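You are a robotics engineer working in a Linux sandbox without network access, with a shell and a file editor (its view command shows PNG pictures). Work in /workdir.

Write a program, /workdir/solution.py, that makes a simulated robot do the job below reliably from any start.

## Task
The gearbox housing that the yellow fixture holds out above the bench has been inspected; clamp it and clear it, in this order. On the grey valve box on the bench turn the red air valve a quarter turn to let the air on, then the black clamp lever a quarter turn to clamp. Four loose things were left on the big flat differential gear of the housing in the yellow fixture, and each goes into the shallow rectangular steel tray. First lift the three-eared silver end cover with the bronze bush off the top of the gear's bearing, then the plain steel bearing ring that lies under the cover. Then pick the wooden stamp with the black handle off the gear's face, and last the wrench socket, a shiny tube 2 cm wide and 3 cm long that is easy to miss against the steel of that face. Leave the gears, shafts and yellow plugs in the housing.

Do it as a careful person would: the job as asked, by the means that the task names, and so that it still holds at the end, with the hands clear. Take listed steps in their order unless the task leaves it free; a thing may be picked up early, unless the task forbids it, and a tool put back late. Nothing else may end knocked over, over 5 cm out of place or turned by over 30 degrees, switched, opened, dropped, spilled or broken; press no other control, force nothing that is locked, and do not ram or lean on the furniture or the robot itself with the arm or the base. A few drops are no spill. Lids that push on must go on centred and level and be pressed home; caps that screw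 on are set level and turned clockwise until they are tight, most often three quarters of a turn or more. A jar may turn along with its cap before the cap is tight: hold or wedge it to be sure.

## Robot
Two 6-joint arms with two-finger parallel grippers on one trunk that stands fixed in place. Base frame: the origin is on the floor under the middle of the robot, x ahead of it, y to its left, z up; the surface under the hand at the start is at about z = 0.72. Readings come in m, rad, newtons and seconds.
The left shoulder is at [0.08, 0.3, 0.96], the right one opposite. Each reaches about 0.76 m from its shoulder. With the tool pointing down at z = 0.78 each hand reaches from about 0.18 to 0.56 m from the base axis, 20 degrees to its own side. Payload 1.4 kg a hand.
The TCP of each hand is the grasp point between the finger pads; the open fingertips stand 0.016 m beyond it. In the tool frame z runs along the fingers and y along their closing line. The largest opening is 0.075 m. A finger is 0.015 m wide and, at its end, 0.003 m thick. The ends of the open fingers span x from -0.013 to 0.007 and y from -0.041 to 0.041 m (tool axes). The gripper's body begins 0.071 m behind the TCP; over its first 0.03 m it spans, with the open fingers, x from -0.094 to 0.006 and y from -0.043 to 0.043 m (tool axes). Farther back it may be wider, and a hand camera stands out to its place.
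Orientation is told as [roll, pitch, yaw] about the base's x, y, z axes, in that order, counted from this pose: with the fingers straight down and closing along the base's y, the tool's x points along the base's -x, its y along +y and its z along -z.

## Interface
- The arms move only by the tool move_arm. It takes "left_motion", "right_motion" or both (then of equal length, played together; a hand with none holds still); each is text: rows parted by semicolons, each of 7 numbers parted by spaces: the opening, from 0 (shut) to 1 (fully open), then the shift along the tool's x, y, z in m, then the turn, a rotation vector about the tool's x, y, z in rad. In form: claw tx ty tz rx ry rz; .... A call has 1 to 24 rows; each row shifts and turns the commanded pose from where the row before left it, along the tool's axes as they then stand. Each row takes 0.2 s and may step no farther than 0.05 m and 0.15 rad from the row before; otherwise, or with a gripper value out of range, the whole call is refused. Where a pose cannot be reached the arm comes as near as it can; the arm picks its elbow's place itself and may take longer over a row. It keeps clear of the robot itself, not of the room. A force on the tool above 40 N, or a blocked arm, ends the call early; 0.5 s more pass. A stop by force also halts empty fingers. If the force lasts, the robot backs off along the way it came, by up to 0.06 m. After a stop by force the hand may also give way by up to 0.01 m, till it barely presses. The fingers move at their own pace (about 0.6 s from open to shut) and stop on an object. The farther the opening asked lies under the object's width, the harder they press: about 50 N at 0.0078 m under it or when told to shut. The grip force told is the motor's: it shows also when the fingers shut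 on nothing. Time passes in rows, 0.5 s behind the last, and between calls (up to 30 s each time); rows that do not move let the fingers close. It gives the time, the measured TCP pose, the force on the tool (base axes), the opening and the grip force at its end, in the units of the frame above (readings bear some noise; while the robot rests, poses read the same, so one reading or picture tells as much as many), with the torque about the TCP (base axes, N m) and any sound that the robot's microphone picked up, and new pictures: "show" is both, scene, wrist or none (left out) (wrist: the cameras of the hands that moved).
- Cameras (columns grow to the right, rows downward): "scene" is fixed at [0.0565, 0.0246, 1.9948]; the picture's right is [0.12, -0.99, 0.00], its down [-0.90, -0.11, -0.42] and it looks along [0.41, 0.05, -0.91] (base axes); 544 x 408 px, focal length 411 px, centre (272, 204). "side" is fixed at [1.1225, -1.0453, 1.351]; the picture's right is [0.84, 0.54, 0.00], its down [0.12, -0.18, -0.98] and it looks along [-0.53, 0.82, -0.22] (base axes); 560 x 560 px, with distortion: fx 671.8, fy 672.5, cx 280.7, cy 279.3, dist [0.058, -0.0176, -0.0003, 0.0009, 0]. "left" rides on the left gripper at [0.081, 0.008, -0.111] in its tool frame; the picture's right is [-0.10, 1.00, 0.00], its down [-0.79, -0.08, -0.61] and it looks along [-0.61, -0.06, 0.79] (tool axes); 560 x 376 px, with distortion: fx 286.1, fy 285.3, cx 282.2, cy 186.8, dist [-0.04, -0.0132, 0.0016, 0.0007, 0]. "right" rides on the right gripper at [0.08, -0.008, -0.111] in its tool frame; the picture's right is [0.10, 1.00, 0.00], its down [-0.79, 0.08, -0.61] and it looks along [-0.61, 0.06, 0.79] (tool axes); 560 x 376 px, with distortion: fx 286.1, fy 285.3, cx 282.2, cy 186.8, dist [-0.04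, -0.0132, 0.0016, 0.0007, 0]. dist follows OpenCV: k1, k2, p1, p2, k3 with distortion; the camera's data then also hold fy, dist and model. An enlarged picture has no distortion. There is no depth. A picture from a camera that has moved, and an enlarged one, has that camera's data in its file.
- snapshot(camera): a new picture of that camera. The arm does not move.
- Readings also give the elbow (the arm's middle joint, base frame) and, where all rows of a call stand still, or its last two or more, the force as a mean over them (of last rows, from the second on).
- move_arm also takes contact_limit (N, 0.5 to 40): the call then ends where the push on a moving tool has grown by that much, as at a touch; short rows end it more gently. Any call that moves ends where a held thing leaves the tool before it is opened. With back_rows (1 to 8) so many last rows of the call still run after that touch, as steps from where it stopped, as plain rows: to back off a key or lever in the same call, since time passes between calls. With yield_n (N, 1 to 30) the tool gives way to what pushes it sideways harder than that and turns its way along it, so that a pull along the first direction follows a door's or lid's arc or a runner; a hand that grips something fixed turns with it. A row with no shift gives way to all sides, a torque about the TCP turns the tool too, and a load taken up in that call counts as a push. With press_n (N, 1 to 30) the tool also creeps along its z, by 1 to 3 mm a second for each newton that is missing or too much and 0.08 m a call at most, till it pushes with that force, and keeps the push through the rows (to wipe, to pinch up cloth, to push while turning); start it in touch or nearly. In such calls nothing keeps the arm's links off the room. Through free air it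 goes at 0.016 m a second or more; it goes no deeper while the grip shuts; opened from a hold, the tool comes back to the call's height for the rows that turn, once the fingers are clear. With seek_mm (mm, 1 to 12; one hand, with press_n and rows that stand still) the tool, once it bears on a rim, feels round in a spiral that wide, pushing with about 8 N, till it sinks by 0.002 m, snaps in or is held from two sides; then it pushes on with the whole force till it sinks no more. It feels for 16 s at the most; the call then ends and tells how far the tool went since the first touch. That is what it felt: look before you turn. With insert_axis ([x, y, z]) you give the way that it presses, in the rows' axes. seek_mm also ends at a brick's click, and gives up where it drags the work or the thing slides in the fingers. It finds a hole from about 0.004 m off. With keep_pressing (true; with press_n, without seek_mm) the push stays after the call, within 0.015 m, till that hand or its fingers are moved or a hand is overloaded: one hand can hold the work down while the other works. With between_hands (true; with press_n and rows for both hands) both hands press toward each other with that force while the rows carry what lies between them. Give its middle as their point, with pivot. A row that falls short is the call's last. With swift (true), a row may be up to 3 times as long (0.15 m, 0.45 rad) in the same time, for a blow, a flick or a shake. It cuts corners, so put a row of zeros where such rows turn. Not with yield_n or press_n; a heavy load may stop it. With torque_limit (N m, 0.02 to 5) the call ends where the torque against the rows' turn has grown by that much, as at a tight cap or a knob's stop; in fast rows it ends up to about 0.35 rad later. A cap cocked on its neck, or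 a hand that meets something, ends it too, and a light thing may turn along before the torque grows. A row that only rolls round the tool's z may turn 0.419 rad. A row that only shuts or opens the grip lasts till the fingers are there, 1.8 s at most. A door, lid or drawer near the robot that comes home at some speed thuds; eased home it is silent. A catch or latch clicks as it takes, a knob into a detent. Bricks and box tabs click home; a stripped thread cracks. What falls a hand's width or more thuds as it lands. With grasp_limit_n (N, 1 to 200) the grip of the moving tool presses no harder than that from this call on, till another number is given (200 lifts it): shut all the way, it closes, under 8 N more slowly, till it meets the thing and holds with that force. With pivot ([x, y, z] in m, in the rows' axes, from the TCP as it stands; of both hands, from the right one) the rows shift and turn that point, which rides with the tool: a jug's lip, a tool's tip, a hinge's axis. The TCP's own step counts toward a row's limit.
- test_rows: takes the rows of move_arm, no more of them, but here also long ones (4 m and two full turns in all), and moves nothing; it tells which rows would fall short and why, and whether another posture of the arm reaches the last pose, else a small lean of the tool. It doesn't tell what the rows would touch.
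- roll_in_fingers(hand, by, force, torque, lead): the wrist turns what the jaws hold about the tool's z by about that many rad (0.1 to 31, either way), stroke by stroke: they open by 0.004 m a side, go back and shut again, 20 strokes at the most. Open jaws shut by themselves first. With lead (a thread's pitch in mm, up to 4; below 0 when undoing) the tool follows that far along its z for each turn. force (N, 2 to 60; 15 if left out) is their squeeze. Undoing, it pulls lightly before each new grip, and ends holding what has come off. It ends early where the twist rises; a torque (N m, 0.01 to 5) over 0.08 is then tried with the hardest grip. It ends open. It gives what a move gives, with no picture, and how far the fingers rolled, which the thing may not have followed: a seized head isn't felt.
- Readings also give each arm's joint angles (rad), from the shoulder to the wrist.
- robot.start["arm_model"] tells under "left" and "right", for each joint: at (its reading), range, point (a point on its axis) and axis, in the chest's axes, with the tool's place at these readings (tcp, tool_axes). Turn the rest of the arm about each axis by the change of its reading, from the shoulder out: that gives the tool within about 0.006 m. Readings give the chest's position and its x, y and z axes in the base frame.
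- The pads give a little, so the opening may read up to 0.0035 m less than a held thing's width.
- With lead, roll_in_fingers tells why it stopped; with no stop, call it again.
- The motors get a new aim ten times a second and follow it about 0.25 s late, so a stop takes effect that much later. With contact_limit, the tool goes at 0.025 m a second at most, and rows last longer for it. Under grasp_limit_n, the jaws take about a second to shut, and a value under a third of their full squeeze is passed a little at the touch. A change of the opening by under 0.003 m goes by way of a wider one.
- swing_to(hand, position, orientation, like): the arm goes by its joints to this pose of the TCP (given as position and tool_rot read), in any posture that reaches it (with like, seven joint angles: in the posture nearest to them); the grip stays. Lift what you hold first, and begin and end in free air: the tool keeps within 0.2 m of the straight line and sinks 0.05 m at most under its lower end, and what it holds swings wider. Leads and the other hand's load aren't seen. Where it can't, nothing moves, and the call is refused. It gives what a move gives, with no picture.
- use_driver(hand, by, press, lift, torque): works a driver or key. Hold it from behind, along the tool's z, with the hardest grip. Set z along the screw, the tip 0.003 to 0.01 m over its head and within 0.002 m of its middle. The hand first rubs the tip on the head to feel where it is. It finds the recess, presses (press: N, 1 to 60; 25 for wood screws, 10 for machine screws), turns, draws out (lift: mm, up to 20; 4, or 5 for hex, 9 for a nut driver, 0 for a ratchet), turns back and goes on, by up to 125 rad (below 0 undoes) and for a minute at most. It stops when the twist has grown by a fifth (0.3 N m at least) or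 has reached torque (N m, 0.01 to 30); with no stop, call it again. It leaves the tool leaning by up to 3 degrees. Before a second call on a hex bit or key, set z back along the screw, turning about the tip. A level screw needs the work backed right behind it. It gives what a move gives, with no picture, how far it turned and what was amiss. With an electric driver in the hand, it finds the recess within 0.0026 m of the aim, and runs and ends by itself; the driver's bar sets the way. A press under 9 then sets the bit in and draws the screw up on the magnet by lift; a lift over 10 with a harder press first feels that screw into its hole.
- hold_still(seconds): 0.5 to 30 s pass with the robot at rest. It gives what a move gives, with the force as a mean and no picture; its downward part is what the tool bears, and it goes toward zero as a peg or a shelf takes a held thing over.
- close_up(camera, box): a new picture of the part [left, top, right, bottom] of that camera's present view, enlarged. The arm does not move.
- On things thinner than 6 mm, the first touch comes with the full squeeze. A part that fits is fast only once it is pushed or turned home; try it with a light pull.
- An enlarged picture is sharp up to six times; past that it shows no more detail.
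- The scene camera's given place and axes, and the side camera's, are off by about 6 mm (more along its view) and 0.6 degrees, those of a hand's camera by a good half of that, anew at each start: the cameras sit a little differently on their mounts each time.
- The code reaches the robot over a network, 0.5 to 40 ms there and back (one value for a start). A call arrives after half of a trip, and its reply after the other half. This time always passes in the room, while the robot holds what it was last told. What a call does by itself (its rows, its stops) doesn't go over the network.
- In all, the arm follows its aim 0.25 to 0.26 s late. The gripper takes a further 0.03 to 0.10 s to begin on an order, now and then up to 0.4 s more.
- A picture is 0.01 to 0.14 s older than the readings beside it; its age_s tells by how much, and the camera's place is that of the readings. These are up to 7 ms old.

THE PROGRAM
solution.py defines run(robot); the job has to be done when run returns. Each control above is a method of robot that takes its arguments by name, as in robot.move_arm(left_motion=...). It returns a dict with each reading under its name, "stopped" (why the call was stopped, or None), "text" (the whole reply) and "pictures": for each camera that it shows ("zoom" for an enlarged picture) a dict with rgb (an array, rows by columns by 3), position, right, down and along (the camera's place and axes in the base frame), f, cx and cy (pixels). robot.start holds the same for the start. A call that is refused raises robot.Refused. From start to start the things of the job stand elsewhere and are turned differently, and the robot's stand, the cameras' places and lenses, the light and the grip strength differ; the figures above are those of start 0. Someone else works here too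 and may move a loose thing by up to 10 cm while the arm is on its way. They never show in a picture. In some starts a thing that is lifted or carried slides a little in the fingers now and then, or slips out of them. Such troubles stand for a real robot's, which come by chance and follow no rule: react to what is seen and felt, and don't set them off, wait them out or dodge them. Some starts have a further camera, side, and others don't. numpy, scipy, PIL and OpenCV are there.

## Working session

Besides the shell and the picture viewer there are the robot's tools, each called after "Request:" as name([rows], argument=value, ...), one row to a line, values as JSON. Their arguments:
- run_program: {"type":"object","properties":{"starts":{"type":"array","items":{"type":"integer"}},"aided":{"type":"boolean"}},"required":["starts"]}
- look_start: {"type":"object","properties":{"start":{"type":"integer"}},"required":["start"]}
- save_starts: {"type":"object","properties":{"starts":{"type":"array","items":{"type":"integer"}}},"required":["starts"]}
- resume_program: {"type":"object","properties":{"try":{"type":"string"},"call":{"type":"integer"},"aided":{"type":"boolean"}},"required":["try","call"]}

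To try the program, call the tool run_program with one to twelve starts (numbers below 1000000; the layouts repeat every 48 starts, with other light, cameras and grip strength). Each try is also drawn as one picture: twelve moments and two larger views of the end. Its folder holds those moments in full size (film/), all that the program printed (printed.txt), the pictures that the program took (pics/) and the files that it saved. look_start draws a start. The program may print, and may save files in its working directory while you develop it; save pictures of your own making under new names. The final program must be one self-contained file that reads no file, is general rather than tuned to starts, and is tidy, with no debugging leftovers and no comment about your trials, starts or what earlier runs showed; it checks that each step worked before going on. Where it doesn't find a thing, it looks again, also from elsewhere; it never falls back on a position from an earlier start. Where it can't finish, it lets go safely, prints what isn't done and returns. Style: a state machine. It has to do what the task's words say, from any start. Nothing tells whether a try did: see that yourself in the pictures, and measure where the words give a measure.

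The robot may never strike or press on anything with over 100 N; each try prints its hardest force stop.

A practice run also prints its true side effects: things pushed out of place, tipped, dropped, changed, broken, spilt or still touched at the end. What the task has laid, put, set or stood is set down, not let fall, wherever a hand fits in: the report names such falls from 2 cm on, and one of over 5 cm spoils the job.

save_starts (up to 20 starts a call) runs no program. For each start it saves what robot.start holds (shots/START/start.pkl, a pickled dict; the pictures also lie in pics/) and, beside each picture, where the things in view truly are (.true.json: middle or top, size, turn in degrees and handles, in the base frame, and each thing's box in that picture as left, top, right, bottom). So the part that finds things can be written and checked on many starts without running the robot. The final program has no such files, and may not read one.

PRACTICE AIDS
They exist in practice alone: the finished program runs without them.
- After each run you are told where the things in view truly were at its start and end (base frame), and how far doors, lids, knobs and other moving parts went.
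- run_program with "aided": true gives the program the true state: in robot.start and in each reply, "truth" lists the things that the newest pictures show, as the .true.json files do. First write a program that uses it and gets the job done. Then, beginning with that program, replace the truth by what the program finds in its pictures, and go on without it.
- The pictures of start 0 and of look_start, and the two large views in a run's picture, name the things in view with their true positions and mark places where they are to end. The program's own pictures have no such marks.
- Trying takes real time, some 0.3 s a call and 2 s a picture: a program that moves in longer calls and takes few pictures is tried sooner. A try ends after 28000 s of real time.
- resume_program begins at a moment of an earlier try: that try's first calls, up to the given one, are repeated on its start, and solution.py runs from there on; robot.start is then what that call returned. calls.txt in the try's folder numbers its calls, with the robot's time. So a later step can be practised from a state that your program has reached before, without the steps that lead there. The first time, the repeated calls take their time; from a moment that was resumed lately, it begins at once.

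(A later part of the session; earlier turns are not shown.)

```bash
cd /workdir && wc -l src/* && cat mk.sh && cat src/40_arm*
```

```text
  214 src/10_geometry.py
   67 src/20_shapes.py
  244 src/30_vision.py
  303 src/40_arm.py
  222 src/50_cell.py
  265 src/60_ways.py
  442 src/70_job.py
 1757 total
#!/bin/sh
cd /workdir
if [ "$1" = final ]; then cat src/*.py > solution.py; else cat src/*.py dev/debug.py > solution.py; fi
python -m py_compile solution.py && wc -l solution.py


# ---------------------------------------------------------------- the arms

MOST_ROWS = 24  # of one call


class Trouble(Exception):
    """A step did not work out."""


class Chain:
    """The joints of one arm, to tell beforehand which poses it reaches."""

    def __init__(self, start, side):
        model = start['arm_model'][side]
        chest, origin = np.array(start['chest axes'], float).T, np.array(start['chest position'], float)
        self.free = [k for k, (low, high) in enumerate(model['range']) if high > low]
        self.at = np.array(model['at'])[self.free]
        self.low, self.high = np.array(model['range'])[self.free].T + [[0.04], [-0.04]]
        self.high[3] = min(self.high[3], 1.25)  # bent farther, the gripper can meet the wrist
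        self.points = np.array(model['point'])[self.free] @ chest.T + origin
        self.axes = np.array(model['axis'])[self.free] @ chest.T
        self.tool = Pose(chest @ model['tcp'] + origin, squared(chest @ np.array(model['tool_axes']).T))
        self.shoulder = self.points[1]

    def forward(self, angles):
        """The tool's pose and its Jacobian."""
        turn, shift, points, axes = np.eye(3), np.zeros(3), [], []
        for point, axis, change in zip(self.points, self.axes, angles - self.at):
            points.append(turn @ point + shift)
            axes.append(turn @ axis)
            joint = rot(axis * change)
            turn, shift = turn @ joint, turn @ (point - joint @ point) + shift
        tool = Pose(turn @ self.tool.at + shift, turn @ self.tool.axes)
        return tool, np.vstack([np.cross(axes, tool.at - np.array(points)).T, np.transpose(axes)])

    def solve(self, pose, bend, slack=0.0):
        """The nearest joint readings with the elbow's at `bend` or more, and whether they give the pose."""
        angles, low, scale = self.at, np.r_[self.low[:2], bend, self.low[3:]], np.repeat([1, 0.2], 3)
        for _ in range(25):
            tool, jacobian = self.forward(angles + slack)
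            miss = np.r_[pose.at - tool.at, cv2.Rodrigues(pose.axes @ tool.axes.T)[0].ravel()] * scale
            if np.linalg.norm(miss) < 5e-4:
                return angles, True
            jacobian *= scale[:, None]
            step = jacobian.T @ np.linalg.solve(jacobian @ jacobian.T + 1e-5 * np.eye(6), miss)
            angles = np.clip(angles + step / max(1, np.abs(step).max() / 0.4), low, self.high)
        return angles, False


class Belief:
    """A Kalman filter for how a hand truly stands at one site.

    It holds how far each joint is off its reading, and how far the site is off where the scene camera puts it."""
    SPREAD = np.r_[np.radians([0.8, 0.8, 1.0, 4.0, 1.5, 1.2]), 0.007, 0.007, 0.005]
    DRIFT = np.r_[np.radians([0.07, 0.07, 0.1, 0.3, 0.25, 0.25]), 0.0005, 0.0005, 0.0005]

    def __init__(self):
        self.error, self.doubt, self.angles = np.zeros(9), np.diag(self.SPREAD ** 2), None

    def drift(self, angles):
        if self.angles is not None:
            self.doubt += np.diag(self.DRIFT ** 2) * (1 + 6 * np.linalg.norm(angles - self.angles))
        self.angles = angles

    def learn(self, jacobian, move, information):
        expected = jacobian @ self.doubt @ jacobian.T
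        gain = self.doubt @ jacobian.T @ np.linalg.inv(expected)
        self.error += gain @ move
        self.doubt -= gain @ (expected - np.linalg.inv(np.linalg.inv(expected) + information)) @ gain.T


class Hand:
    """One arm. Its poses are true ones: the readings plus an error that the hand's camera measures."""

    def __init__(self, robot, side):
        self.robot, self.side, self.reply = robot, side, robot.start
        self.outward = 1 if side == 'left' else -1
        self.chain = Chain(robot.start, side)
        self.command = self.reading()
        self.claw, self.laden, self.adrift = 1.0, False, False
        self.site, self.beliefs = None, collections.defaultdict(Belief)
        self.camera = View(robot.start['pictures'][side])
        self.mount = self.find_mount(self.camera)

    def find_mount(self, view):
        """Where the camera sits on the hand, from its picture of the open fingers."""
        view = view.placed(self.reading().inward(Pose(view.eye, view.axes)))
        fit = Fit(Sketch(view, [Thing(OPEN_FINGERS, np.zeros(3))]), view.eye, 0.013 * np.eye(6), 3000)
        return fit.undone(Pose(view.eye, view.axes)) if fit.edges > 0.35 else Pose(view.eye, view.axes)

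    def reading(self):
        turn = Rotation.from_euler('xyz', self.reply[self.side + '_tool_rot']).as_matrix()
        return Pose(np.array(self.reply[self.side + '_position'], float), turn @ TOOL_DOWN)

    def angles(self):
        return np.array(self.reply[self.side + '_joint angles'])[self.chain.free]

    def error_at(self, angles):
        """The tool's true pose at some joint readings, in the axes of the pose that is read there."""
        error = self.beliefs[self.site].error
        true = self.chain.forward(angles + error[:6])[0]
        return self.chain.forward(angles)[0].inward(Pose(true.at + error[6:], true.axes))

    def pose(self):
        return self.reading().outward(self.error_at(self.angles()))

    def solve(self, pose):
        error = self.beliefs[self.site].error
        return self.chain.solve(Pose(pose.at - error[6:], pose.axes), 0.49, error[:6])

    def as_read(self, pose):
        return pose.outward(self.error_at(self.solve(pose)[0]).inward(Pose(np.zeros(3), np.eye(3))))

    def width(self):
        return self.reply[self.side + '_grip_width']

    def lag(self):
        return np.linalg.norm(self.command.at - self.reading().at)

    def reaches(self, *poses):
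        return all(self.solve(pose)[1] for pose in poses)

    def within_reach(self, command):
        """A commanded pose, with the fingers as much flatter as keeps the elbow from straightening."""
        poses = [Pose(command.at, command.axes @ rot([0, -tilt, 0])) for tilt in np.arange(0, 0.35, 0.01)]
        return next((pose for pose in poses if self.chain.solve(pose, 0.44)[1]), command)

    def heading_to(self, point):
        return bearing(point - self.chain.shoulder)

    def steepest(self, at, heading, dips):
        """The pose at a point with the first of the dips that the arm can take."""
        poses = [Pose(at, attitude(heading, dip)) for dip in dips]
        return next((pose for pose in poses if self.reaches(pose)), poses[-1])

    def send(self, rows, **options):
        """Play rows. Gives how many of them ran, since a row that is out of reach ends the call."""
        text = '; '.join(' '.join('%.5f' % value for value in (self.claw, *row)) for row in rows)
        self.reply = self.robot.move_arm(**{self.side + '_motion': text}, **options)
        stopped, short = self.reply['stopped'], re.search(r'out of reach.*?row (\d+)', self.reply['text'])
        for row in rows:
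            self.command = self.command.outward(Pose(row[:3], rot(row[3:])))
        sagging = self.laden and self.lag() < 0.06
        if stopped or short:
            self.command, self.adrift = self.reading(), True
        if stopped and not (sagging and 'blocked' in stopped):
            raise Trouble('the %s arm %s' % (self.side, stopped))
        return int(short[1]) if short else len(rows)

    def anchor(self):
        """Command the present pose outright, if a call that ended early has left the commanded one in doubt."""
        if self.adrift:
            self.command, self.adrift = self.reading(), False
            at, turn, angles = (self.reply[self.side + key] for key in ('_position', '_tool_rot', '_joint angles'))
            with contextlib.suppress(self.robot.Refused):
                self.reply = self.robot.swing_to(hand=self.side, position=at, orientation=turn, like=angles)

    def steps(self, goals, pace):
        """Poses on straight lines from the commanded one through the goals, gently at both ends of each call."""
        knots = [self.command, *goals]
        turns = [rotvec(a.axes.T @ b.axes) for a, b in zip(knots, goals)]
        run = np.cumsum([0] + [max(np.linalg.norm(b.at - a.at), np.linalg.norm(turn) / 3, 1e-6)
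                               for a, b, turn in zip(knots, goals, turns)])
        count = math.ceil(run[-1] / pace * MOST_ROWS / (MOST_ROWS - 1)) + 1
        strides = np.where(np.arange(1, count + 1) % MOST_ROWS < 2, 1, 2)
        strides[-1] = 1
        places = np.interp(np.cumsum(strides) / strides.sum() * run[-1], run, np.arange(len(knots)))
        return [Pose(knots[k].at + (place - k) * (knots[k + 1].at - knots[k].at),
                     knots[k].axes @ rot((place - k) * turns[k]))
                for place, k in zip(places, np.minimum(places.astype(int), len(turns) - 1))]

    def round_trunk(self, poses):
        """The steps of a way, led out ahead of the trunk and back again where the hand would meet it."""
        shifts = np.outer(np.arange(0, 0.13, 0.005), [1, 0, 0.5])
        needs = [np.argmax(self.clearance(at + shifts, axes, self.width(), [TRUNK]) > -0.002) for at, axes in poses]
        extra = max(needs) // 2
        poses, needs = [self.command] * extra + poses + poses[-1:] * extra, [0] * extra + needs + needs[-1:] * extra
        order = np.arange(len(poses))
        ramped = np.max(needs - 2 * np.abs(order - order[:, None]), axis=1)
        return [Pose(at + shift, axes) for (at, axes), shift in zip(poses, shifts[ramped])]

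    def follow(self, goals, pace, lead=0.03, **options):
        """Go through the goals, leading the command by what the soft joints now trail it, up to lead (m)."""
        if not self.laden:
            self.anchor()
        reading = self.reading()
        lag = np.r_[self.command.at - reading.at, rotvec(self.command.axes @ reading.axes.T)]
        lag *= min(1.0, lead / (np.linalg.norm(lag[:3]) + 1e-9))
        goals = [self.within_reach(Pose(at + lag[:3], rot(lag[3:]) @ axes)) for at, axes in map(self.as_read, goals)]
        poses = self.round_trunk(self.steps(goals, pace))
        for _ in range(8):
            rows = [before.inward(pose) for before, pose in zip([self.command, *poses], poses[:MOST_ROWS])]
            poses = poses[self.send([np.r_[row.at, rotvec(row.axes)] for row in rows], **options):]
            if not poses:
                return
            poses = self.steps(poses[1:] or poses, pace)
        raise Trouble('the way is beyond the reach of the %s arm' % self.side)

    def travel(self, *goals, **options):
        self.follow(goals, 0.02 if self.laden else 0.035, **options)

    def creep(self, *goals, **options):
        self.follow(goals, 0.008, **options)

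    def aim(self, point):
        """Bring the TCP in line with a point by the wrist alone, whose joints stick the least."""
        for _ in range(4):
            angles = self.chain.solve(self.command, 0.3)[0]
            tool, jacobian = self.chain.forward(angles)
            turn = np.linalg.lstsq(jacobian[:3, 3:5], point - self.pose().at, rcond=None)[0]
            size = np.linalg.norm(jacobian[:3, 3:5] @ turn)
            if size < 0.002:
                return
            angles = angles + np.r_[0, 0, 0, turn * min(1.0, 0.008 / size), 0]
            row = tool.inward(self.chain.forward(angles)[0])
            self.send([np.r_[row.at, rotvec(row.axes)], np.zeros(6)])

    def stroke(self, way):
        """Come down to a way and push along it until its end, a firm stop, or a lever that snaps free; then rise."""
        places = np.array([pose.at for pose in way])
        self.travel(way[0].moved(up=0.065))
        self.creep(way[0].moved(up=0.04))
        self.creep(way[0])
        for _ in range(30):
            gaps = np.linalg.norm((places - self.pose().at)[:, :2], axis=1)
            left = len(way) - 1 - gaps.argmin()
            if left == 0 or gaps.min() > 0.010 or self.lag() > (0.028 if left < 12 else 0.088):
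                break
            self.creep(way[min(gaps.argmin() + 6, len(way) - 1)], lead=0.09)
        self.creep(self.pose(), lead=0.0)
        self.travel(self.pose().moved(up=0.06), lead=0.0)

    def open_to(self, width):
        self.claw = min(width / FULL_OPENING, 1.0)
        self.send(np.zeros((3, 6)), grasp_limit_n=200)

    def share_in_view(self, pose, points):
        return self.camera.placed(pose.outward(self.mount)).shows(points, 20).mean()

    def look(self):
        self.reply = self.robot.hold_still(seconds=0.5)
        return self.blinded(View(self.robot.snapshot(camera=self.side)['pictures'][self.side]))

    def blinded(self, view):
        """The hand's view in its true place, less what the fingers and the gripper's body hide."""
        fingers = self.outline(self.width())[0][:8 * len(FINGER_SECTIONS)]
        view.blind = [view.placed(self.mount).pixels(points)
                      for points in (fingers[fingers[:, 1] > 0], fingers[fingers[:, 1] < 0], GRIPPER_BODY)]
        return view.placed(self.pose().outward(self.mount))

    def register(self, things, others=()):
        """Look at known things, which others may hide, and learn the hand's error from them. Gives the view."""
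        view, belief = self.look(), self.beliefs[self.site]
        first = belief.angles is None
        belief.drift(self.angles())
        jacobian = np.c_[self.chain.forward(self.angles())[1], np.eye(6, 3)]
        spread = 2.5 * np.linalg.cholesky(jacobian @ belief.doubt @ jacobian.T)
        start = self.pose()

        def search(*rough):
            pose = start
            for share, samples, border, most in (rough, (0.3, 1000, 4, 600)):
                sketch = Sketch(view.placed(pose.outward(self.mount)), things, others, border, most)
                fit = Fit(sketch, pose.at, share * spread, samples, 0.02 * share)
                pose = fit.undone(pose)
            return pose, fit

        found, fit = likeliest([search(share, 30000, -50, 200) for share in (0.8, 1, 1.3)] if first
                               else [search(1, 4000, -5, 200)])
        if fit.edges < (0.24 if first else 0.2):
            del self.beliefs[self.site]
            raise Trouble('the %s hand does not recognise what is before it' % self.side)
        move = np.r_[found.at - start.at, rotvec(found.axes @ start.axes.T)]
        belief.learn(jacobian, move, fit.sketch.information(found.at))
        return view.placed(self.pose().outward(self.mount))

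    def bulk(self):
        """Balls (centre, radius) that hold the whole arm."""
        tool = self.pose()
        joints = [self.chain.shoulder, self.reply[self.side + '_elbow'], tool.point(WRIST), tool.backed(0.04).at]
        balls = [(centre, 0.085) for a, b in zip(joints, joints[1:]) for centre in np.linspace(a, b, 8)]
        return [*balls, (tool.point(self.mount.at), 0.05)]

    def outline(self, opening):
        """Balls (centres in the tool's axes, radii) that stand for the fingers, the body and the camera."""
        balls = [(x, side * (opening * 500 + y), z, 1.5)
                 for z, upper, thick in FINGER_SECTIONS for side in (1, -1)
                 for x, y in ((5, 1.5), (5, thick - 1.5), (upper / 2, thick - 1.5), (upper + 1.5, 1.5))]
        balls += [(x, y, z, 6) for x in (0, -45, -88) for y in (-50, -25, 0, 25, 50) for z in (-72, -100)]
        balls += [(-40, 0, z, 40) for z in (-140, -180, -220)]
        balls += [(x, 9 * self.outward, z, radius)
                  for x, z, radius in ((20, -121, 8), (38, -121, 8), (56, -121, 8), (88, -121, 10), (82, -115, 13))]
        balls += [(x, y * self.outward, z, 2) for x, z in ((100, -123), (89, -109), (86, -134)) for y in (1, 9, 17)]
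        balls = np.array(balls) / 1000.0
        return balls[:, :3], balls[:, 3]

    def clearance(self, at, axes, opening, obstacles):
        """The least gap between the hand and the obstacles, for one tool position or many."""
        centres, radii = self.outline(opening)
        points = np.asarray(at)[..., None, :] + centres @ axes.T
        return np.min([(thing.distance(points) - radii).min(-1) for thing in obstacles], axis=0)
```

```bash
cd /workdir && cat src/70_job*
```

```text
# ---------------------------------------------------------------- the job

class Lever(NamedTuple):
    name: str
    sense: int   # 1 if it is turned anticlockwise, -1 if clockwise
    stop: float  # where it points when turned, in degrees from the valve box's x axis


LEVERS = [Lever('red air valve', 1, 0), Lever('black clamp lever', -1, -90)]
MOST_TRIES = 8


class Job:
    """A state machine: each state does one step, checks it, and returns the next state."""

    def __init__(self, robot):
        self.robot = robot
        self.hands = [Hand(robot, 'left'), Hand(robot, 'right')]
        self.cell = Cell(robot, self.hands)
        self.hand = self.ways = self.grip = None
        self.turned = 0
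        self.tries = 0  # of the present state, for the present lever or part

    def run(self):
        state, visits = self.survey, collections.Counter()
        while state:
            step = state.__name__, self.turned, self.cell.next_part()
            visits[step] = self.tries = visits[step] + 1
            try:
                state = state() if self.tries <= MOST_TRIES else self.give_up()
            except (Trouble, self.robot.Refused) as trouble:
                print('Setback: %s.' % trouble)
                state = self.recover
        left = [*LEVERS[self.turned:], *(part for part in self.cell.parts if part.place != 'tray')]
        print('Not done: the %s.' % ', the '.join(step.name for step in left) if left else 'All done.')

    # ---- states: finding the work

    def survey(self):
        cell = self.cell
        for name, find in (('valve box', cell.find_box), ('gear', cell.find_gear), ('tray', cell.find_tray)):
            if not any(map(find, cell.views())):
                raise Trouble('the %s is not in sight' % name)
        self.hand, picker = (min(self.hands, key=lambda hand: np.linalg.norm(hand.chain.shoulder - at))
                             for at in (cell.box.world(BLACK_PIVOT / 2), cell.gear.at))
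        self.ways = Ways(cell, picker)
        return self.view_levers

    def look_again(self):
        """Swing the hands aside, outward and inward by turns, for new views."""
        for hand in self.hands:
            heading = hand.outward * (35 if self.tries % 2 else -25)
            hand.travel(Pose(hand.chain.shoulder + level(heading) * 0.23 - UP * 0.05, attitude(heading, 85)))
        self.cell.overview()
        return self.survey

    def resume(self):
        """Go on with what is left."""
        part = self.cell.next_part()
        if self.turned < len(LEVERS):
            return self.view_levers
        if part is None:
            return self.withdraw
        if self.hand.laden:
            return self.carry
        return self.view_gear if part.place == 'gear' else self.search

    # ---- states: the levers

    def view_levers(self):
        """See how far the lever that is next has been turned."""
        hand, cell, (name, _, stop) = self.hand, self.cell, LEVERS[self.turned]
        hand.site, hand.claw = 'levers', 0.0
        middle = cell.box.world(BLACK_PIVOT / 2)
        heading = hand.heading_to(middle) + 8 * (self.tries // 3) * (-1) ** self.tries
        hand.travel(hand.steepest(middle - level(heading) * 0.08 + UP * 0.115, heading, range(62, 41, -4)), lead=0.0)
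        view = hand.register([cell.box])
        home = Thing(cell.levers[self.turned].shape, cell.levers[self.turned].at, cell.box.yaw + stop)
        (handle,), fit = seek(view, [home], 0.0, 95)
        if fit.tint < 0.3:
            raise Trouble('the %s is not in sight' % name)
        cell.levers[self.turned] = handle
        if abs(wrap(handle.yaw - home.yaw)) < 1 + self.tries:
            self.turned += 1
        return self.turn_lever if self.turned < len(LEVERS) else self.leave_levers

    def turn_lever(self):
        """Push the next lever round to its stop with the shut fingers."""
        hand, handle, (_, sense, stop) = self.hand, self.cell.levers[self.turned], LEVERS[self.turned]
        home = Thing(handle.shape, handle.at, self.cell.box.yaw + stop)
        heading = hand.heading_to(handle.at)
        axes = hand.steepest(handle.at + level(heading) * 0.05 + UP * 0.05, heading, range(66, 45, -4)).axes
        angles = handle.yaw + sense * np.arange(-60, sense * wrap(home.yaw - handle.yaw) + 10, 2)
        arc = np.array([handle.at + level(angle) * 0.046 + UP * 0.009 - axes[:, 2] * 0.013 for angle in angles])
        first = max(np.argmax(hand.clearance(arc, axes, 0.0, [handle]) < 0.010) - 1, 0)
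        last = first + np.argmax(hand.clearance(arc[first:], axes, 0.0, [home]) < 0.0) + 3
        hand.stroke([Pose(at, axes) for at in arc[first:last + 1]])
        return self.view_levers

    def leave_levers(self):
        """Hand over to the arm that is nearer to the gear."""
        hand, self.hand = self.hand, self.ways.hand
        hand.site, hand.claw = None, 1.0
        if hand is not self.hand:
            heading = hand.outward * 50
            hand.travel(Pose(hand.chain.shoulder + level(heading) * 0.3 + UP * 0.02, attitude(heading, 80)))
        return self.view_bench

    # ---- states: taking a part off the gear

    def view_bench(self):
        """Note how the bench looks, so that a part that falls on it will stand out."""
        for _ in self.overviews():
            self.cell.keep_backdrop()
        return self.meet_tray

    def meet_tray(self):
        """Learn the hand's error at the tray while nothing in the fingers blocks its view."""
        self.view_tray(*self.ways.downward())
        return self.resume

    def view_gear(self):
        """Rise before the housing and find the parts that are still on the gear."""
        hand, cell, part = self.hand, self.cell, self.cell.next_part()
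        hand.site, hand.claw = 'gear', part.opening / FULL_OPENING
        hand.travel(*self.ways.upward())
        cell.overview()
        above = cell.close_up(cell.gear.at, 0.13)
        bare = (cell.cover, cell.stamp) if part is cell.cover else cell.parts
        seen = [other for other in bare if other.place == 'gear' and cell.find_on_gear(other, above)]
        view = self.register_gear()
        if part not in seen and not cell.find_on_gear(part, view):
            return self.search
        hand.travel(self.ways.over_gear(part))
        self.register_gear()
        return self.choose_grip

    def choose_grip(self):
        self.grip = self.ways.plan_grip(self.cell.next_part())
        return self.draw_nearer if self.grip.pull else self.approach

    def draw_nearer(self):
        """Slide the cover a little towards the robot, so that the hand can take it with its camera off the housing."""
        hand, grip = self.hand, self.grip
        hand.claw = grip.opening / FULL_OPENING
        hand.travel(hand.pose().moved(0.04), entry(grip.pose))
        for back in (0.06, 0.035):
            hand.follow([grip.pose.backed(back)], back / 4)
            self.register_gear()
        self.reach_in()
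        hand.creep(grip.pose.moved(grip.pull + 0.003), lead=0.0)
        hand.open_to(grip.opening)
        hand.creep(grip.pose.backed(0.05))
        hand.travel(entry(grip.pose))
        grip.part.thing = grip.part.stood = grip.part.thing.shifted(-level(grip.pose.heading()) * grip.pull)
        return self.view_gear

    def approach(self):
        """Come near in stages, with the camera above the housing's rim, and look at each."""
        hand, cell, part = self.hand, self.cell, self.grip.part
        hand.claw = self.grip.opening / FULL_OPENING
        hand.travel(hovering(self.grip.pose, 0.08))
        for back in (0.055, 0.034):
            pose = self.grip.pose.moved(back, back * SLOPE)
            hand.follow([pose.moved(up=max(FACE_Z + 0.004 - pose.point(hand.mount.at)[2], 0))], back / 4)
            _, fit = seek(self.register_gear(), [part.thing], 0.002, 0, [cell.gear, *cell.things_on('gear', part)], 500)
            if part is not cell.socket and fit.edges < 0.17:
                part.thing = None if self.grip.slide else part.thing
                raise Trouble('the %s is not where it was' % part.name)
            headings = [pose.heading() + swing for swing in (-2, 0, 2)]
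            self.grip = best(self.ways.grips(part, headings, self.grip.slide)) or self.grip
        return self.close_in

    def close_in(self):
        """Slide the open fingers round the part, a little high, lower them, and shut them."""
        hand, part, goal = self.hand, self.grip.part, self.grip.pose
        ahead, high = level(goal.heading()), goal.tipped(1.3)
        hand.creep(high.moved(0.018, 0.005))
        hand.aim(high.moved(0.018, 0.005).at)
        for _ in range(3):
            if (high.at - hand.pose().at) @ ahead > 0.003:
                hand.creep(high)
        hand.aim(goal.at)
        miss, beyond = hand.pose().at - goal.at, (goal.point(FINGERTIP) - part.thing.at) @ ahead
        self.shut(beyond + miss @ ahead > part.past and np.linalg.norm(np.cross(miss, ahead)) < 0.007)
        return self.slide_aside if self.grip.slide else self.lift

    def slide_aside(self):
        """Take the stamp round the gear's face in short steps, for as long as the hand keeps to its way."""
        hand, stamp, centre, start = self.hand, self.cell.stamp, self.cell.gear.at, self.hand.pose()
        for angle in np.linspace(0, self.grip.slide, abs(self.grip.slide) // 8 + 1)[1:]:
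            goal = start.swung(centre, angle)
            hand.creep(goal)
            if np.linalg.norm(hand.pose().at - goal.at) > 0.008:
                break
        hand.aim(goal.at)
        hand.open_to(self.grip.opening)
        hand.creep(hand.pose().moved(0.05, 0.03))
        stamp.thing = stamp.thing.swung(centre, angle)
        return self.view_gear

    def lift(self):
        """The joints give way under the load, so it takes some goes until the part is free.

        A cover or ring that has sunk off its seat is raised that much more, to pass over the stamp."""
        hand, part, start = self.hand, self.grip.part, self.hand.pose()
        hand.laden, part.place = True, 'astray'
        for _ in range(4):
            if hand.pose().at[2] < start.at[2] + 0.013:
                hand.creep(start.moved(0.007, 0.022), lead=0.045)
        if hand.site == 'gear':
            sunk = max(FACE_Z + SEAT - part.thing.footprint()[0][2], 0) * (part in self.cell.parts[:2])
            way = [start.moved(back, up + sunk) for back, up in ((0.007, 0.022), (0.04, 0.047), (0.11, 0.07))]
            hand.travel(*way, self.ways.before_gear(COLUMN[-1]), lead=0.04)
        else:
            hand.travel(entry(start))
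        self.check_hold()
        return self.carry if hand.site == 'gear' else self.lay_down

    # ---- states: into the tray

    def carry(self):
        """Find the tray anew."""
        self.hand.anchor()
        if not any(map(self.cell.find_tray, self.overviews())):
            raise Trouble('the tray is not in sight')
        return self.lay_down

    def lay_down(self):
        """Go straight over the part's place if the tray will be in view from there, and else by way of a wider view."""
        hand, tray, way = self.hand, self.cell.tray, self.ways.downward()
        hand.site = 'tray'
        place, laid = self.ways.plan_place(self.grip, tray)
        above = place.moved(up=0.08)
        if self.tries > 2:
            self.grip.part.missed.append(place.heading())
        if self.tries > 1 or hand.share_in_view(above, tray.hull()) < 0.3:
            self.view_tray(*way)
            way = []
        hand.travel(*way, above)
        self.check_hold()
        if hand.share_in_view(hand.pose(), tray.hull()) > 0.2:
            self.register_tray()
        try:
            self.set_down(place)
        except Trouble:
            self.grip.part.missed.append(place.heading())
            raise
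        self.grip.part.thing = laid
        return self.check_laid

    def check_laid(self):
        cell, part = self.cell, self.grip.part
        (part.thing,), fit = seek(self.view_tray(), [part.thing], 0.03, 30, cell.things_on('tray'), 6000)
        if fit.edges > 0.2 and cell.in_tray(part.thing):
            part.place = 'tray'
        return self.resume

    def withdraw(self):
        self.hand.site, self.hand.claw = None, 1.0
        self.hand.travel(*self.ways.downward())

    # ---- states: after a setback

    def recover(self):
        if self.hand is None:
            return self.look_again
        self.back_out()
        return self.resume

    def search(self):
        """Look for a part that is not where it was; failing that, have another look at the gear."""
        cell, part = self.cell, self.cell.next_part()
        found = len(part.searches) < 5 and cell.find_fallen(part, self.likely_spots(part))
        part.searches.append(found)
        if found:
            return self.view_astray if part.place == 'astray' else self.resume
        if part.searches.count(False) > 1:
            return self.give_up
        part.place, part.thing = 'gear', part.stood
        return self.view_gear

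    def view_astray(self):
        """Look at a fallen part from near, and decide how to pinch it unless it has landed in the tray."""
        hand, part = self.hand, self.cell.next_part()
        hand.claw, high = 1.0, part.thing.at[2] > HIGH_UP
        if high:
            hand.site = 'gear'
            hand.travel(*self.ways.upward())
            self.register_gear()
        else:
            self.view_tray(*self.ways.downward())
        try:
            if high:
                hand.travel(self.ways.over_gear(part))
            else:
                hand.travel(*self.ways.downward(), self.ways.over_bench(part.thing))
                spot = np.r_[part.thing.footprint()[0][:2], BENCH_Z]
                part.thing = self.cell.recognise(hand.look(), part, spot, 0.025)[0] or part.thing
            self.track(part, *((0.01, 8, 0.015, 0.25) if high else (0.02, 8, 0.006, 0.33)))
            if not high and self.cell.in_tray(part.thing):
                part.place = 'tray'
                return self.resume
            self.grip = self.ways.plan_pinch(part)
        except Trouble:
            part.ruled_out.append(part.thing)
            raise
        return self.pinch

    def pinch(self):
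        """Come at a fallen part along the fingers, mending the aim from the hand's pictures, and shut them."""
        hand, part, goal = self.hand, self.grip.part, self.grip.pose
        hand.claw = self.grip.opening / FULL_OPENING
        hand.travel(entry(goal))
        for back in (0.07, 0.04):
            hand.follow([goal.backed(back)], back / 4)
            goal = Pose(goal.at + self.track(part, back / 6, 0, back / 15, 0.25), goal.axes)
        self.grip = self.grip._replace(pose=goal)
        self.reach_in()
        return self.lift

    def give_up(self):
        """Back out, and set what the hand holds down on the bench before the housing."""
        with contextlib.suppress(Trouble, self.robot.Refused):
            if self.hand:
                self.back_out()
            if self.hand and self.hand.laden:
                way = self.ways.downward()
                self.hand.travel(*way)
                self.set_down(self.ways.plan_place(self.grip, Thing(TRAY, np.r_[way[-1].at[:2], BENCH_Z]))[0])

    # ---- what the states share

    def overviews(self):
        """New overviews, with the raised arm swung farther out of the way for each."""
        for pose in self.ways.lookouts():
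            way = [*self.ways.upward()[:-1], pose]
            if np.linalg.norm(pose.at - self.hand.pose().at) > 0.06:
                self.hand.travel(*way)
            yield self.cell.overview()

    def likely_spots(self, part):
        """Where a part may have got to, each with a reach. A lying socket is too like the gear to be told on it."""
        cell = self.cell
        for view in self.overviews():
            cell.find_tray(view)
            yield from ((spot, 0.03) for spot in islice(cell.changes(part), 4))
        if part.thing and part.thing.at[2] < HIGH_UP:
            yield np.r_[part.thing.footprint()[0][:2], BENCH_Z], 0.04
        if part is not cell.socket:
            yield cell.gear.at, 0.09

    def register_gear(self):
        cell = self.cell
        small = cell.things_on('gear', cell.cover, cell.ring, cell.stamp)
        return self.hand.register([cell.gear, *cell.things_on('gear', cell.socket)], small)

    def register_tray(self):
        view = self.hand.register([self.cell.tray, self.cell.box, *self.cell.levers])
        if seek(view, [self.cell.tray], 0.002, samples=500)[1].edges < 0.17:
            del self.hand.beliefs['tray']
            raise Trouble('the tray is not where it was')
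        return view

    def view_tray(self, *way):
        self.hand.site = 'tray'
        self.hand.travel(*way, self.ways.over_bench(self.cell.tray))
        return self.register_tray()

    def track(self, part, reach, swing, rise, least):
        """Find a fallen part again in the hand's picture. Gives how far it is from where it was thought to be."""
        before, others = part.thing.at, [self.cell.gear, *self.cell.things_on('gear')]
        (part.thing,), fit = seek(self.hand.look(), [part.thing], reach, swing, others, 20000, rise=rise)
        if fit.edges < least:
            raise Trouble('the %s is not where it was' % part.name)
        return part.thing.at - before

    def holding(self):
        """Whether the jaws are as wide as the grip should have them, or hold anything at all in the air."""
        width, (least, most) = self.hand.width(), self.grip.widths
        aloft = np.linalg.norm(self.hand.pose().at - self.grip.pose.at) > 0.02
        return least < width < most or aloft and width > EMPTY

    def check_hold(self):
        if not self.holding():
            raise Trouble('the %s has left the fingers' % self.grip.part.name)

    def reach_in(self):
        """Go the last of the way to the grip along the fingers, and shut them."""
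        hand, goal = self.hand, self.grip.pose
        for pose in (goal.backed(0.025), goal.backed(0.01), goal):
            hand.creep(pose)
            hand.aim(pose.at)
            if np.linalg.norm(hand.pose().at - pose.at) > 0.012:
                break
        self.shut(np.linalg.norm(hand.pose().at - goal.at) < 0.009)

    def shut(self, arrived):
        """At first only far enough to feel the part, so that one that gives way is not flung off."""
        for width in (self.grip.widths[0] - 0.001, 0.0):
            if arrived:
                self.hand.open_to(width)
            if not (arrived and self.holding()):
                self.grip.part.missed.append(self.grip.pose.heading())
                raise Trouble('the fingers did not get the %s' % self.grip.part.name)

    def set_down(self, place):
        """Lower the held part until its edge is down, let it swing flat in a light grip, and let go."""
        hand, grip = self.hand, self.grip
        tilt = angles_of(place.axes)[1] - angles_of(grip.pose.axes)[1]
        edge = grip.part.thing.footprint()[1] * abs(math.sin(math.radians(tilt)))
        for height in (0.06, edge + 0.028, edge):
            hand.creep(place.moved(up=height))
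        with contextlib.suppress(Trouble):
            hand.creep(place.moved(up=-0.006), lead=0.0, grasp_limit_n=6)
        hand.laden = False
        hand.open_to(grip.opening)
        off, clear = way_from(place)
        hand.creep(off, lead=0.0)
        hand.travel(clear)

    def back_out(self):
        """Let go of anything but a lifted part, and draw the hand into free air."""
        hand = self.hand
        if hand.laden:
            hand.open_to(0.0)
            hand.laden = self.holding()
        if not hand.laden and self.grip and EMPTY < hand.width() < self.grip.opening - 0.003:
            hand.open_to(self.grip.opening)
        pose = hand.pose()
        if pose.at[2] > HIGH_UP and np.linalg.norm((pose.at - self.cell.gear.at)[:2]) < 0.15:
            hand.creep(pose.moved(0.02, 0.012), pose.moved(0.08, 0.045), lead=0.0)
        elif pose.at[2] < BENCH_Z + 0.13:
            hand.creep(pose.backed(0.03).moved(up=0.05), lead=0.0)
        elif not self.ways.off_housing(pose):
            hand.creep(pose.moved(0.04), lead=0.0)


def run(robot):
    Job(robot).run()
```

```bash
cd /workdir && cat src/50_cell*
```

```text
# ---------------------------------------------------------------- where things are

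SURE = 0.45  # the likeness from which a fallen part is taken to be itself


class Pinch(NamedTuple):
    """A place to hold a fallen part by, in millimetres about its axis, which recurs every so many degrees."""
    radius: float
    z: float
    width: float
    closing: tuple = (1, 0, 0)  # the line of the jaws: outward, round the axis, along it
    every: int = 15

    def opening(self):
        return min(self.width / 1000 + 0.024, FULL_OPENING)


@dataclass(eq=False)
class Part:
    """A loose thing to be cleared. Lengths are in metres."""
    name: str
    shape: list
    tips: float          # height of the fingertips above its foot, to take it off the gear
    past: float          # how far they must be past its middle, or the jaws squeeze it out
    opening: float       # of the jaws as they come in for that
    widths: tuple        # least and most between the jaws when they hold it so
    corner: tuple        # of the tray that it goes to
    runs_on: float       # ahead of the fingers, as it swings flat there
    rests: list          # the ways that it can lie after a fall, each a tilt and a twist in degrees
    leans: list          # and, roughly, lean on something
    pinches: list
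    place: str = 'gear'  # or 'astray', 'tray'
    thing: Thing = None  # as it was last seen
    stood: Thing = None  # as it last stood on the gear
    missed: list = field(default_factory=list)     # headings from which taking or laying it failed
    searches: list = field(default_factory=list)   # whether each found it
    ruled_out: list = field(default_factory=list)  # what was mistaken for it, or could not be got at


class Cell:
    """What the cameras have shown of the work place."""

    def __init__(self, robot, hands):
        self.robot, self.hands = robot, hands
        self.cover = Part('end cover', COVER, 0.019, 0.004, 0.045, (0.028, 0.033), (1, 1), 0.008,
                          [(0, 0), (180, 0), (138, 22), (138, 98)], list(product((22, 48, 158), (0, 60))),
                          [Pinch(0, 25, 29), Pinch(0, 14, 54), Pinch(25, 4, 20), Pinch(24, 9.5, 19, (0, 0, 1)),
                           Pinch(41, 4, 18, (0, 1, 0), 120)])
        self.ring = Part('bearing ring', RING, -0.003, 0.0, 0.075, (0.063, 0.071), (-1, -1), 0.007,
                         [(0, 0), (180, 0)], [(22, 0), (158, 0)],
                         [Pinch(30, 8, 9), Pinch(0, 8, 68.6)])
        self.stamp = Part('stamp', STAMP, 0.041, 0.003, 0.050, (0.010, 0.028), (1, -1), -0.004,
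                          [(0, 0), (103, 0), (91, 90)], [(25, 0), (25, 90), (65, 0), (65, 90), (115, 90)],
                          [Pinch(0, 57, 26), Pinch(0, 31, 14)])
        self.socket = Part('socket', SOCKET, 0.011, 0.004, 0.042, (0.016, 0.031), (-1, 1), 0.0,
                           [(0, 0), (85, 0)], [],
                           [Pinch(0, 14, 19), Pinch(0, 14, 28, (0, 0, 1))])
        self.parts = [self.cover, self.ring, self.stamp, self.socket]
        self.gear = self.box = self.tray = self.levers = None
        self.scene = View(robot.start['pictures']['scene'])
        self.backdrop = np.full(self.scene.rgb.shape, np.nan)

    def next_part(self):
        return next((part for part in self.parts if part.place in ('gear', 'astray')), None)

    def things_on(self, place, *but):
        return [part.thing for part in self.parts if part.thing and part.place == place and part not in but]

    def accounted_for(self, part):
        return self.things_on('tray') + part.ruled_out

    def fixed(self, shape):
        return Thing(shape, self.gear.at, self.gear.yaw)

    def in_tray(self, thing):
        return (np.abs(self.tray.local(thing.hull())[:, :2]) < TRAY[0].half + TRAY[0].radius + 0.002).all()

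    # ---- pictures

    def snapshot(self, camera):
        return View(self.robot.snapshot(camera=camera)['pictures'][camera])

    def overview(self):
        self.scene = self.snapshot('scene')
        return self.scene

    def views(self):
        """The overview, and then what each other camera shows."""
        yield self.scene
        yield from (self.snapshot(camera) for camera in self.robot.start['pictures'] if camera != 'scene')

    def close_up(self, point, radius):
        scene = self.scene
        half = radius * scene.f / np.linalg.norm(point - scene.eye) * scene.size / scene.size[1]
        corner = np.clip(scene.pixels(point) - half, 0, scene.size - 2 * half)
        box = [int(value) for value in (*corner, *(corner + 2 * half))]
        return View(self.robot.close_up(camera='scene', box=box)['pictures']['zoom'])

    def bare_detail(self):
        """The detail of the overview, with no numbers where the arms are."""
        arms = self.scene.covered(ball for hand in self.hands for ball in hand.bulk())
        return np.where(arms[..., None], np.nan, self.scene.detail())

    def keep_backdrop(self):
        """Note how the work place looks, wherever the arms do not hide it."""
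        now = self.bare_detail()
        self.backdrop = np.where(np.isnan(now), self.backdrop, now)

    def changes(self, part):
        """Spots on the bench where something of a part's size has come into the overview, the plainest first."""
        scene, now = self.scene, self.bare_detail()
        fresh = np.abs(now - self.backdrop)
        change = np.minimum(fresh, np.abs(now)) - 0.5 * cv2.dilate(np.nan_to_num(abs(self.backdrop)), np.ones((3, 3)))
        change = np.clip(np.nan_to_num(change.max(2)) - 3 * np.nanmedian(fresh), 0, 0.06)
        known = [(at + UP * 0.01, size + 0.01) for at, size in map(Thing.footprint, self.accounted_for(part))]
        change[scene.covered(known + [(point, 0.009) for point in Sketch(scene, [self.tray]).pairs[:, 0]])] = 0
        size = Thing(part.shape, UP).footprint()[1] * scene.f / np.linalg.norm(self.tray.at - scene.eye)
        change = cv2.GaussianBlur(change, (0, 0), 0.75 * size + 1)
        rows, columns = np.nonzero((change > 0.005) & (change == cv2.dilate(change, np.ones((9, 9)))))
        for pixel in np.c_[columns, rows][np.argsort(-change[rows, columns])]:
            low, high = (scene.on_plane(pixel, z) - UP * 0.01 for z in (BENCH_Z + 0.01, FACE_Z))
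            if self.fixed(BENCH).distance(low) < 0.01 < min(self.box.distance(low), self.fixed(BULGES).distance(high)):
                yield low

    # ---- finding things: each tells whether it did

    def find_box(self, view):
        found = []
        for pixel in patches(view.tint_map('red') > 0.5)[:8]:
            box = Thing(VALVE_BOX, view.on_plane(pixel, BENCH_Z + BOX_HEIGHT + 0.025) - UP * 0.025)
            things = [box, Thing(lever('red'), box.at, -90), Thing(lever('black'), box.world(BLACK_PIVOT))]
            found.append(seek(view, things, 0.035, 100, samples=5000))
        if not found:
            return False
        things, _ = likeliest(found)
        view = self.close_up(things[0].world([0.02, -0.09, 0]), 0.16)
        (self.box, *self.levers), fit = seek(view, things, 0.02, 8, samples=10000)
        return fit.edges > 0.38

    def find_gear(self, view):
        at = np.array([0.6, 0.0, FACE_Z])
        things = [Thing(GEAR, at), Thing(RING, at + UP * SEAT), Thing(COVER[:3], at + UP * (SEAT + 0.016))]
        things, _ = seek(view, things, (0.3, 0.6), samples=40000)
        view = self.close_up(things[0].at, 0.17)
        (gear, ring, cover), _ = seek(view, things, 0.02, samples=4000)
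        (housing,), fit = seek(view, [Thing(HOUSING, gear.at, self.box.yaw)], 0.002, 10, [gear], 1000)
        self.gear = Thing(GEAR + HOUSING, gear.at, housing.yaw)
        self.ring.thing = self.ring.stood = ring
        self.cover.thing = self.cover.stood = Thing(COVER, cover.at)
        return fit.edges > 0.35

    def find_tray(self, view):
        """Anywhere on the bench at first, and later near where it was; what lies in it has gone along."""
        old = self.tray or Thing(TRAY, [0.42, 0, BENCH_Z])
        reach, samples = (0.12, 20000) if self.tray else ((0.3, 0.6), 100000)
        (tray,), _ = seek(view, [old], reach, 90, samples=samples)
        (tray,), fit = seek(self.close_up(tray.at, 0.16), [tray], 0.015, 5, [TRUNK], 4000)
        if fit.edges < 0.48:
            return False
        self.tray = Thing(TRAY, tray.at, old.yaw + wrap(2 * (tray.yaw - old.yaw)) / 2)
        for part in self.parts:
            if part.place == 'tray':
                part.thing = part.thing.swung(old.at, self.tray.yaw - old.yaw).shifted(tray.at - old.at)
        return True

    def find_on_gear(self, part, view):
        """Standing on the gear: where it was last, or else anywhere on the face."""
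        others = self.things_on('gear', part, self.socket)
        if part is self.socket:
            at, clearness = odd_spot(view, self.gear, others)
            if clearness > 1.2:
                part.thing = part.stood = Thing(SOCKET, at)
            return clearness > 1.2

        def on_face(points):
            return np.abs(np.linalg.norm(points - self.gear.at, axis=1) - 0.078) < 0.016

        def stands_near(guess):
            (thing,), fit = likeliest(seek(view, [guess.swung(guess.at, turn)], 0.008, swing, [self.gear, *others])
                                      for turn in ((0, 30, 60, 90) if part is self.cover else (0,)))
            if fit.edges > 0.38:
                part.thing = part.stood = thing
            return fit.edges > 0.38

        swing = 0 if part is self.ring else 15
        if part.thing and stands_near(part.thing):
            return True
        return part is self.stamp and stands_near(
            seek(view, [Thing(STAMP, self.gear.at)], 0.094, 90, samples=200000, allowed=on_face)[0][0])

    def recognise(self, view, part, spot, reach):
        taken = [thing.plinth(30) for thing in self.accounted_for(part)]
        return recognise(view, part, spot, reach, [self.box, self.fixed(GEAR + BLUE_TRAY), *taken])

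    def leaning_ring(self, view):
        """How the ring would lean on its bearing after sliding off it, and how well that fits the view."""
        slant = Thing(RING, self.gear.at + [0.023, 0, 0.033], rot([0, math.radians(41), 0]))
        others = [self.gear, *self.things_on('gear', self.ring)]
        (thing,), fit = likeliest(seek(view, [slant.swung(self.gear.at, angle)], 0.005, 8, others, 500, tilt=4)
                                  for angle in range(0, 360, 20))
        return thing, fit.edges

    def find_fallen(self, part, spots):
        """Any way up, round the likeliest of some spots. Each has a reach, and a wide one holds more look-alikes.

        A doubtful likeness does not count while the part may still stand on the gear, and calls for a nearer look."""
        found, most = None, SURE if part.thing is part.stood and not part.searches else 0.37
        for spot, reach in spots:
            view = self.close_up(spot, reach + 0.06)
            fits = [self.recognise(view, part, spot, reach)]
            if part is self.ring and spot[2] > HIGH_UP:
                fits.append(self.leaning_ring(view))
            thing, score = max(fits, key=lambda pair: pair[1])
            if score - 0.8 * reach > most:
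                found, most = thing, score - 0.8 * reach
            if most > 0.55:
                break
        if found:
            part.thing, part.place = found, 'tray' if most > SURE and self.in_tray(found) else 'astray'
        return found is not None
```

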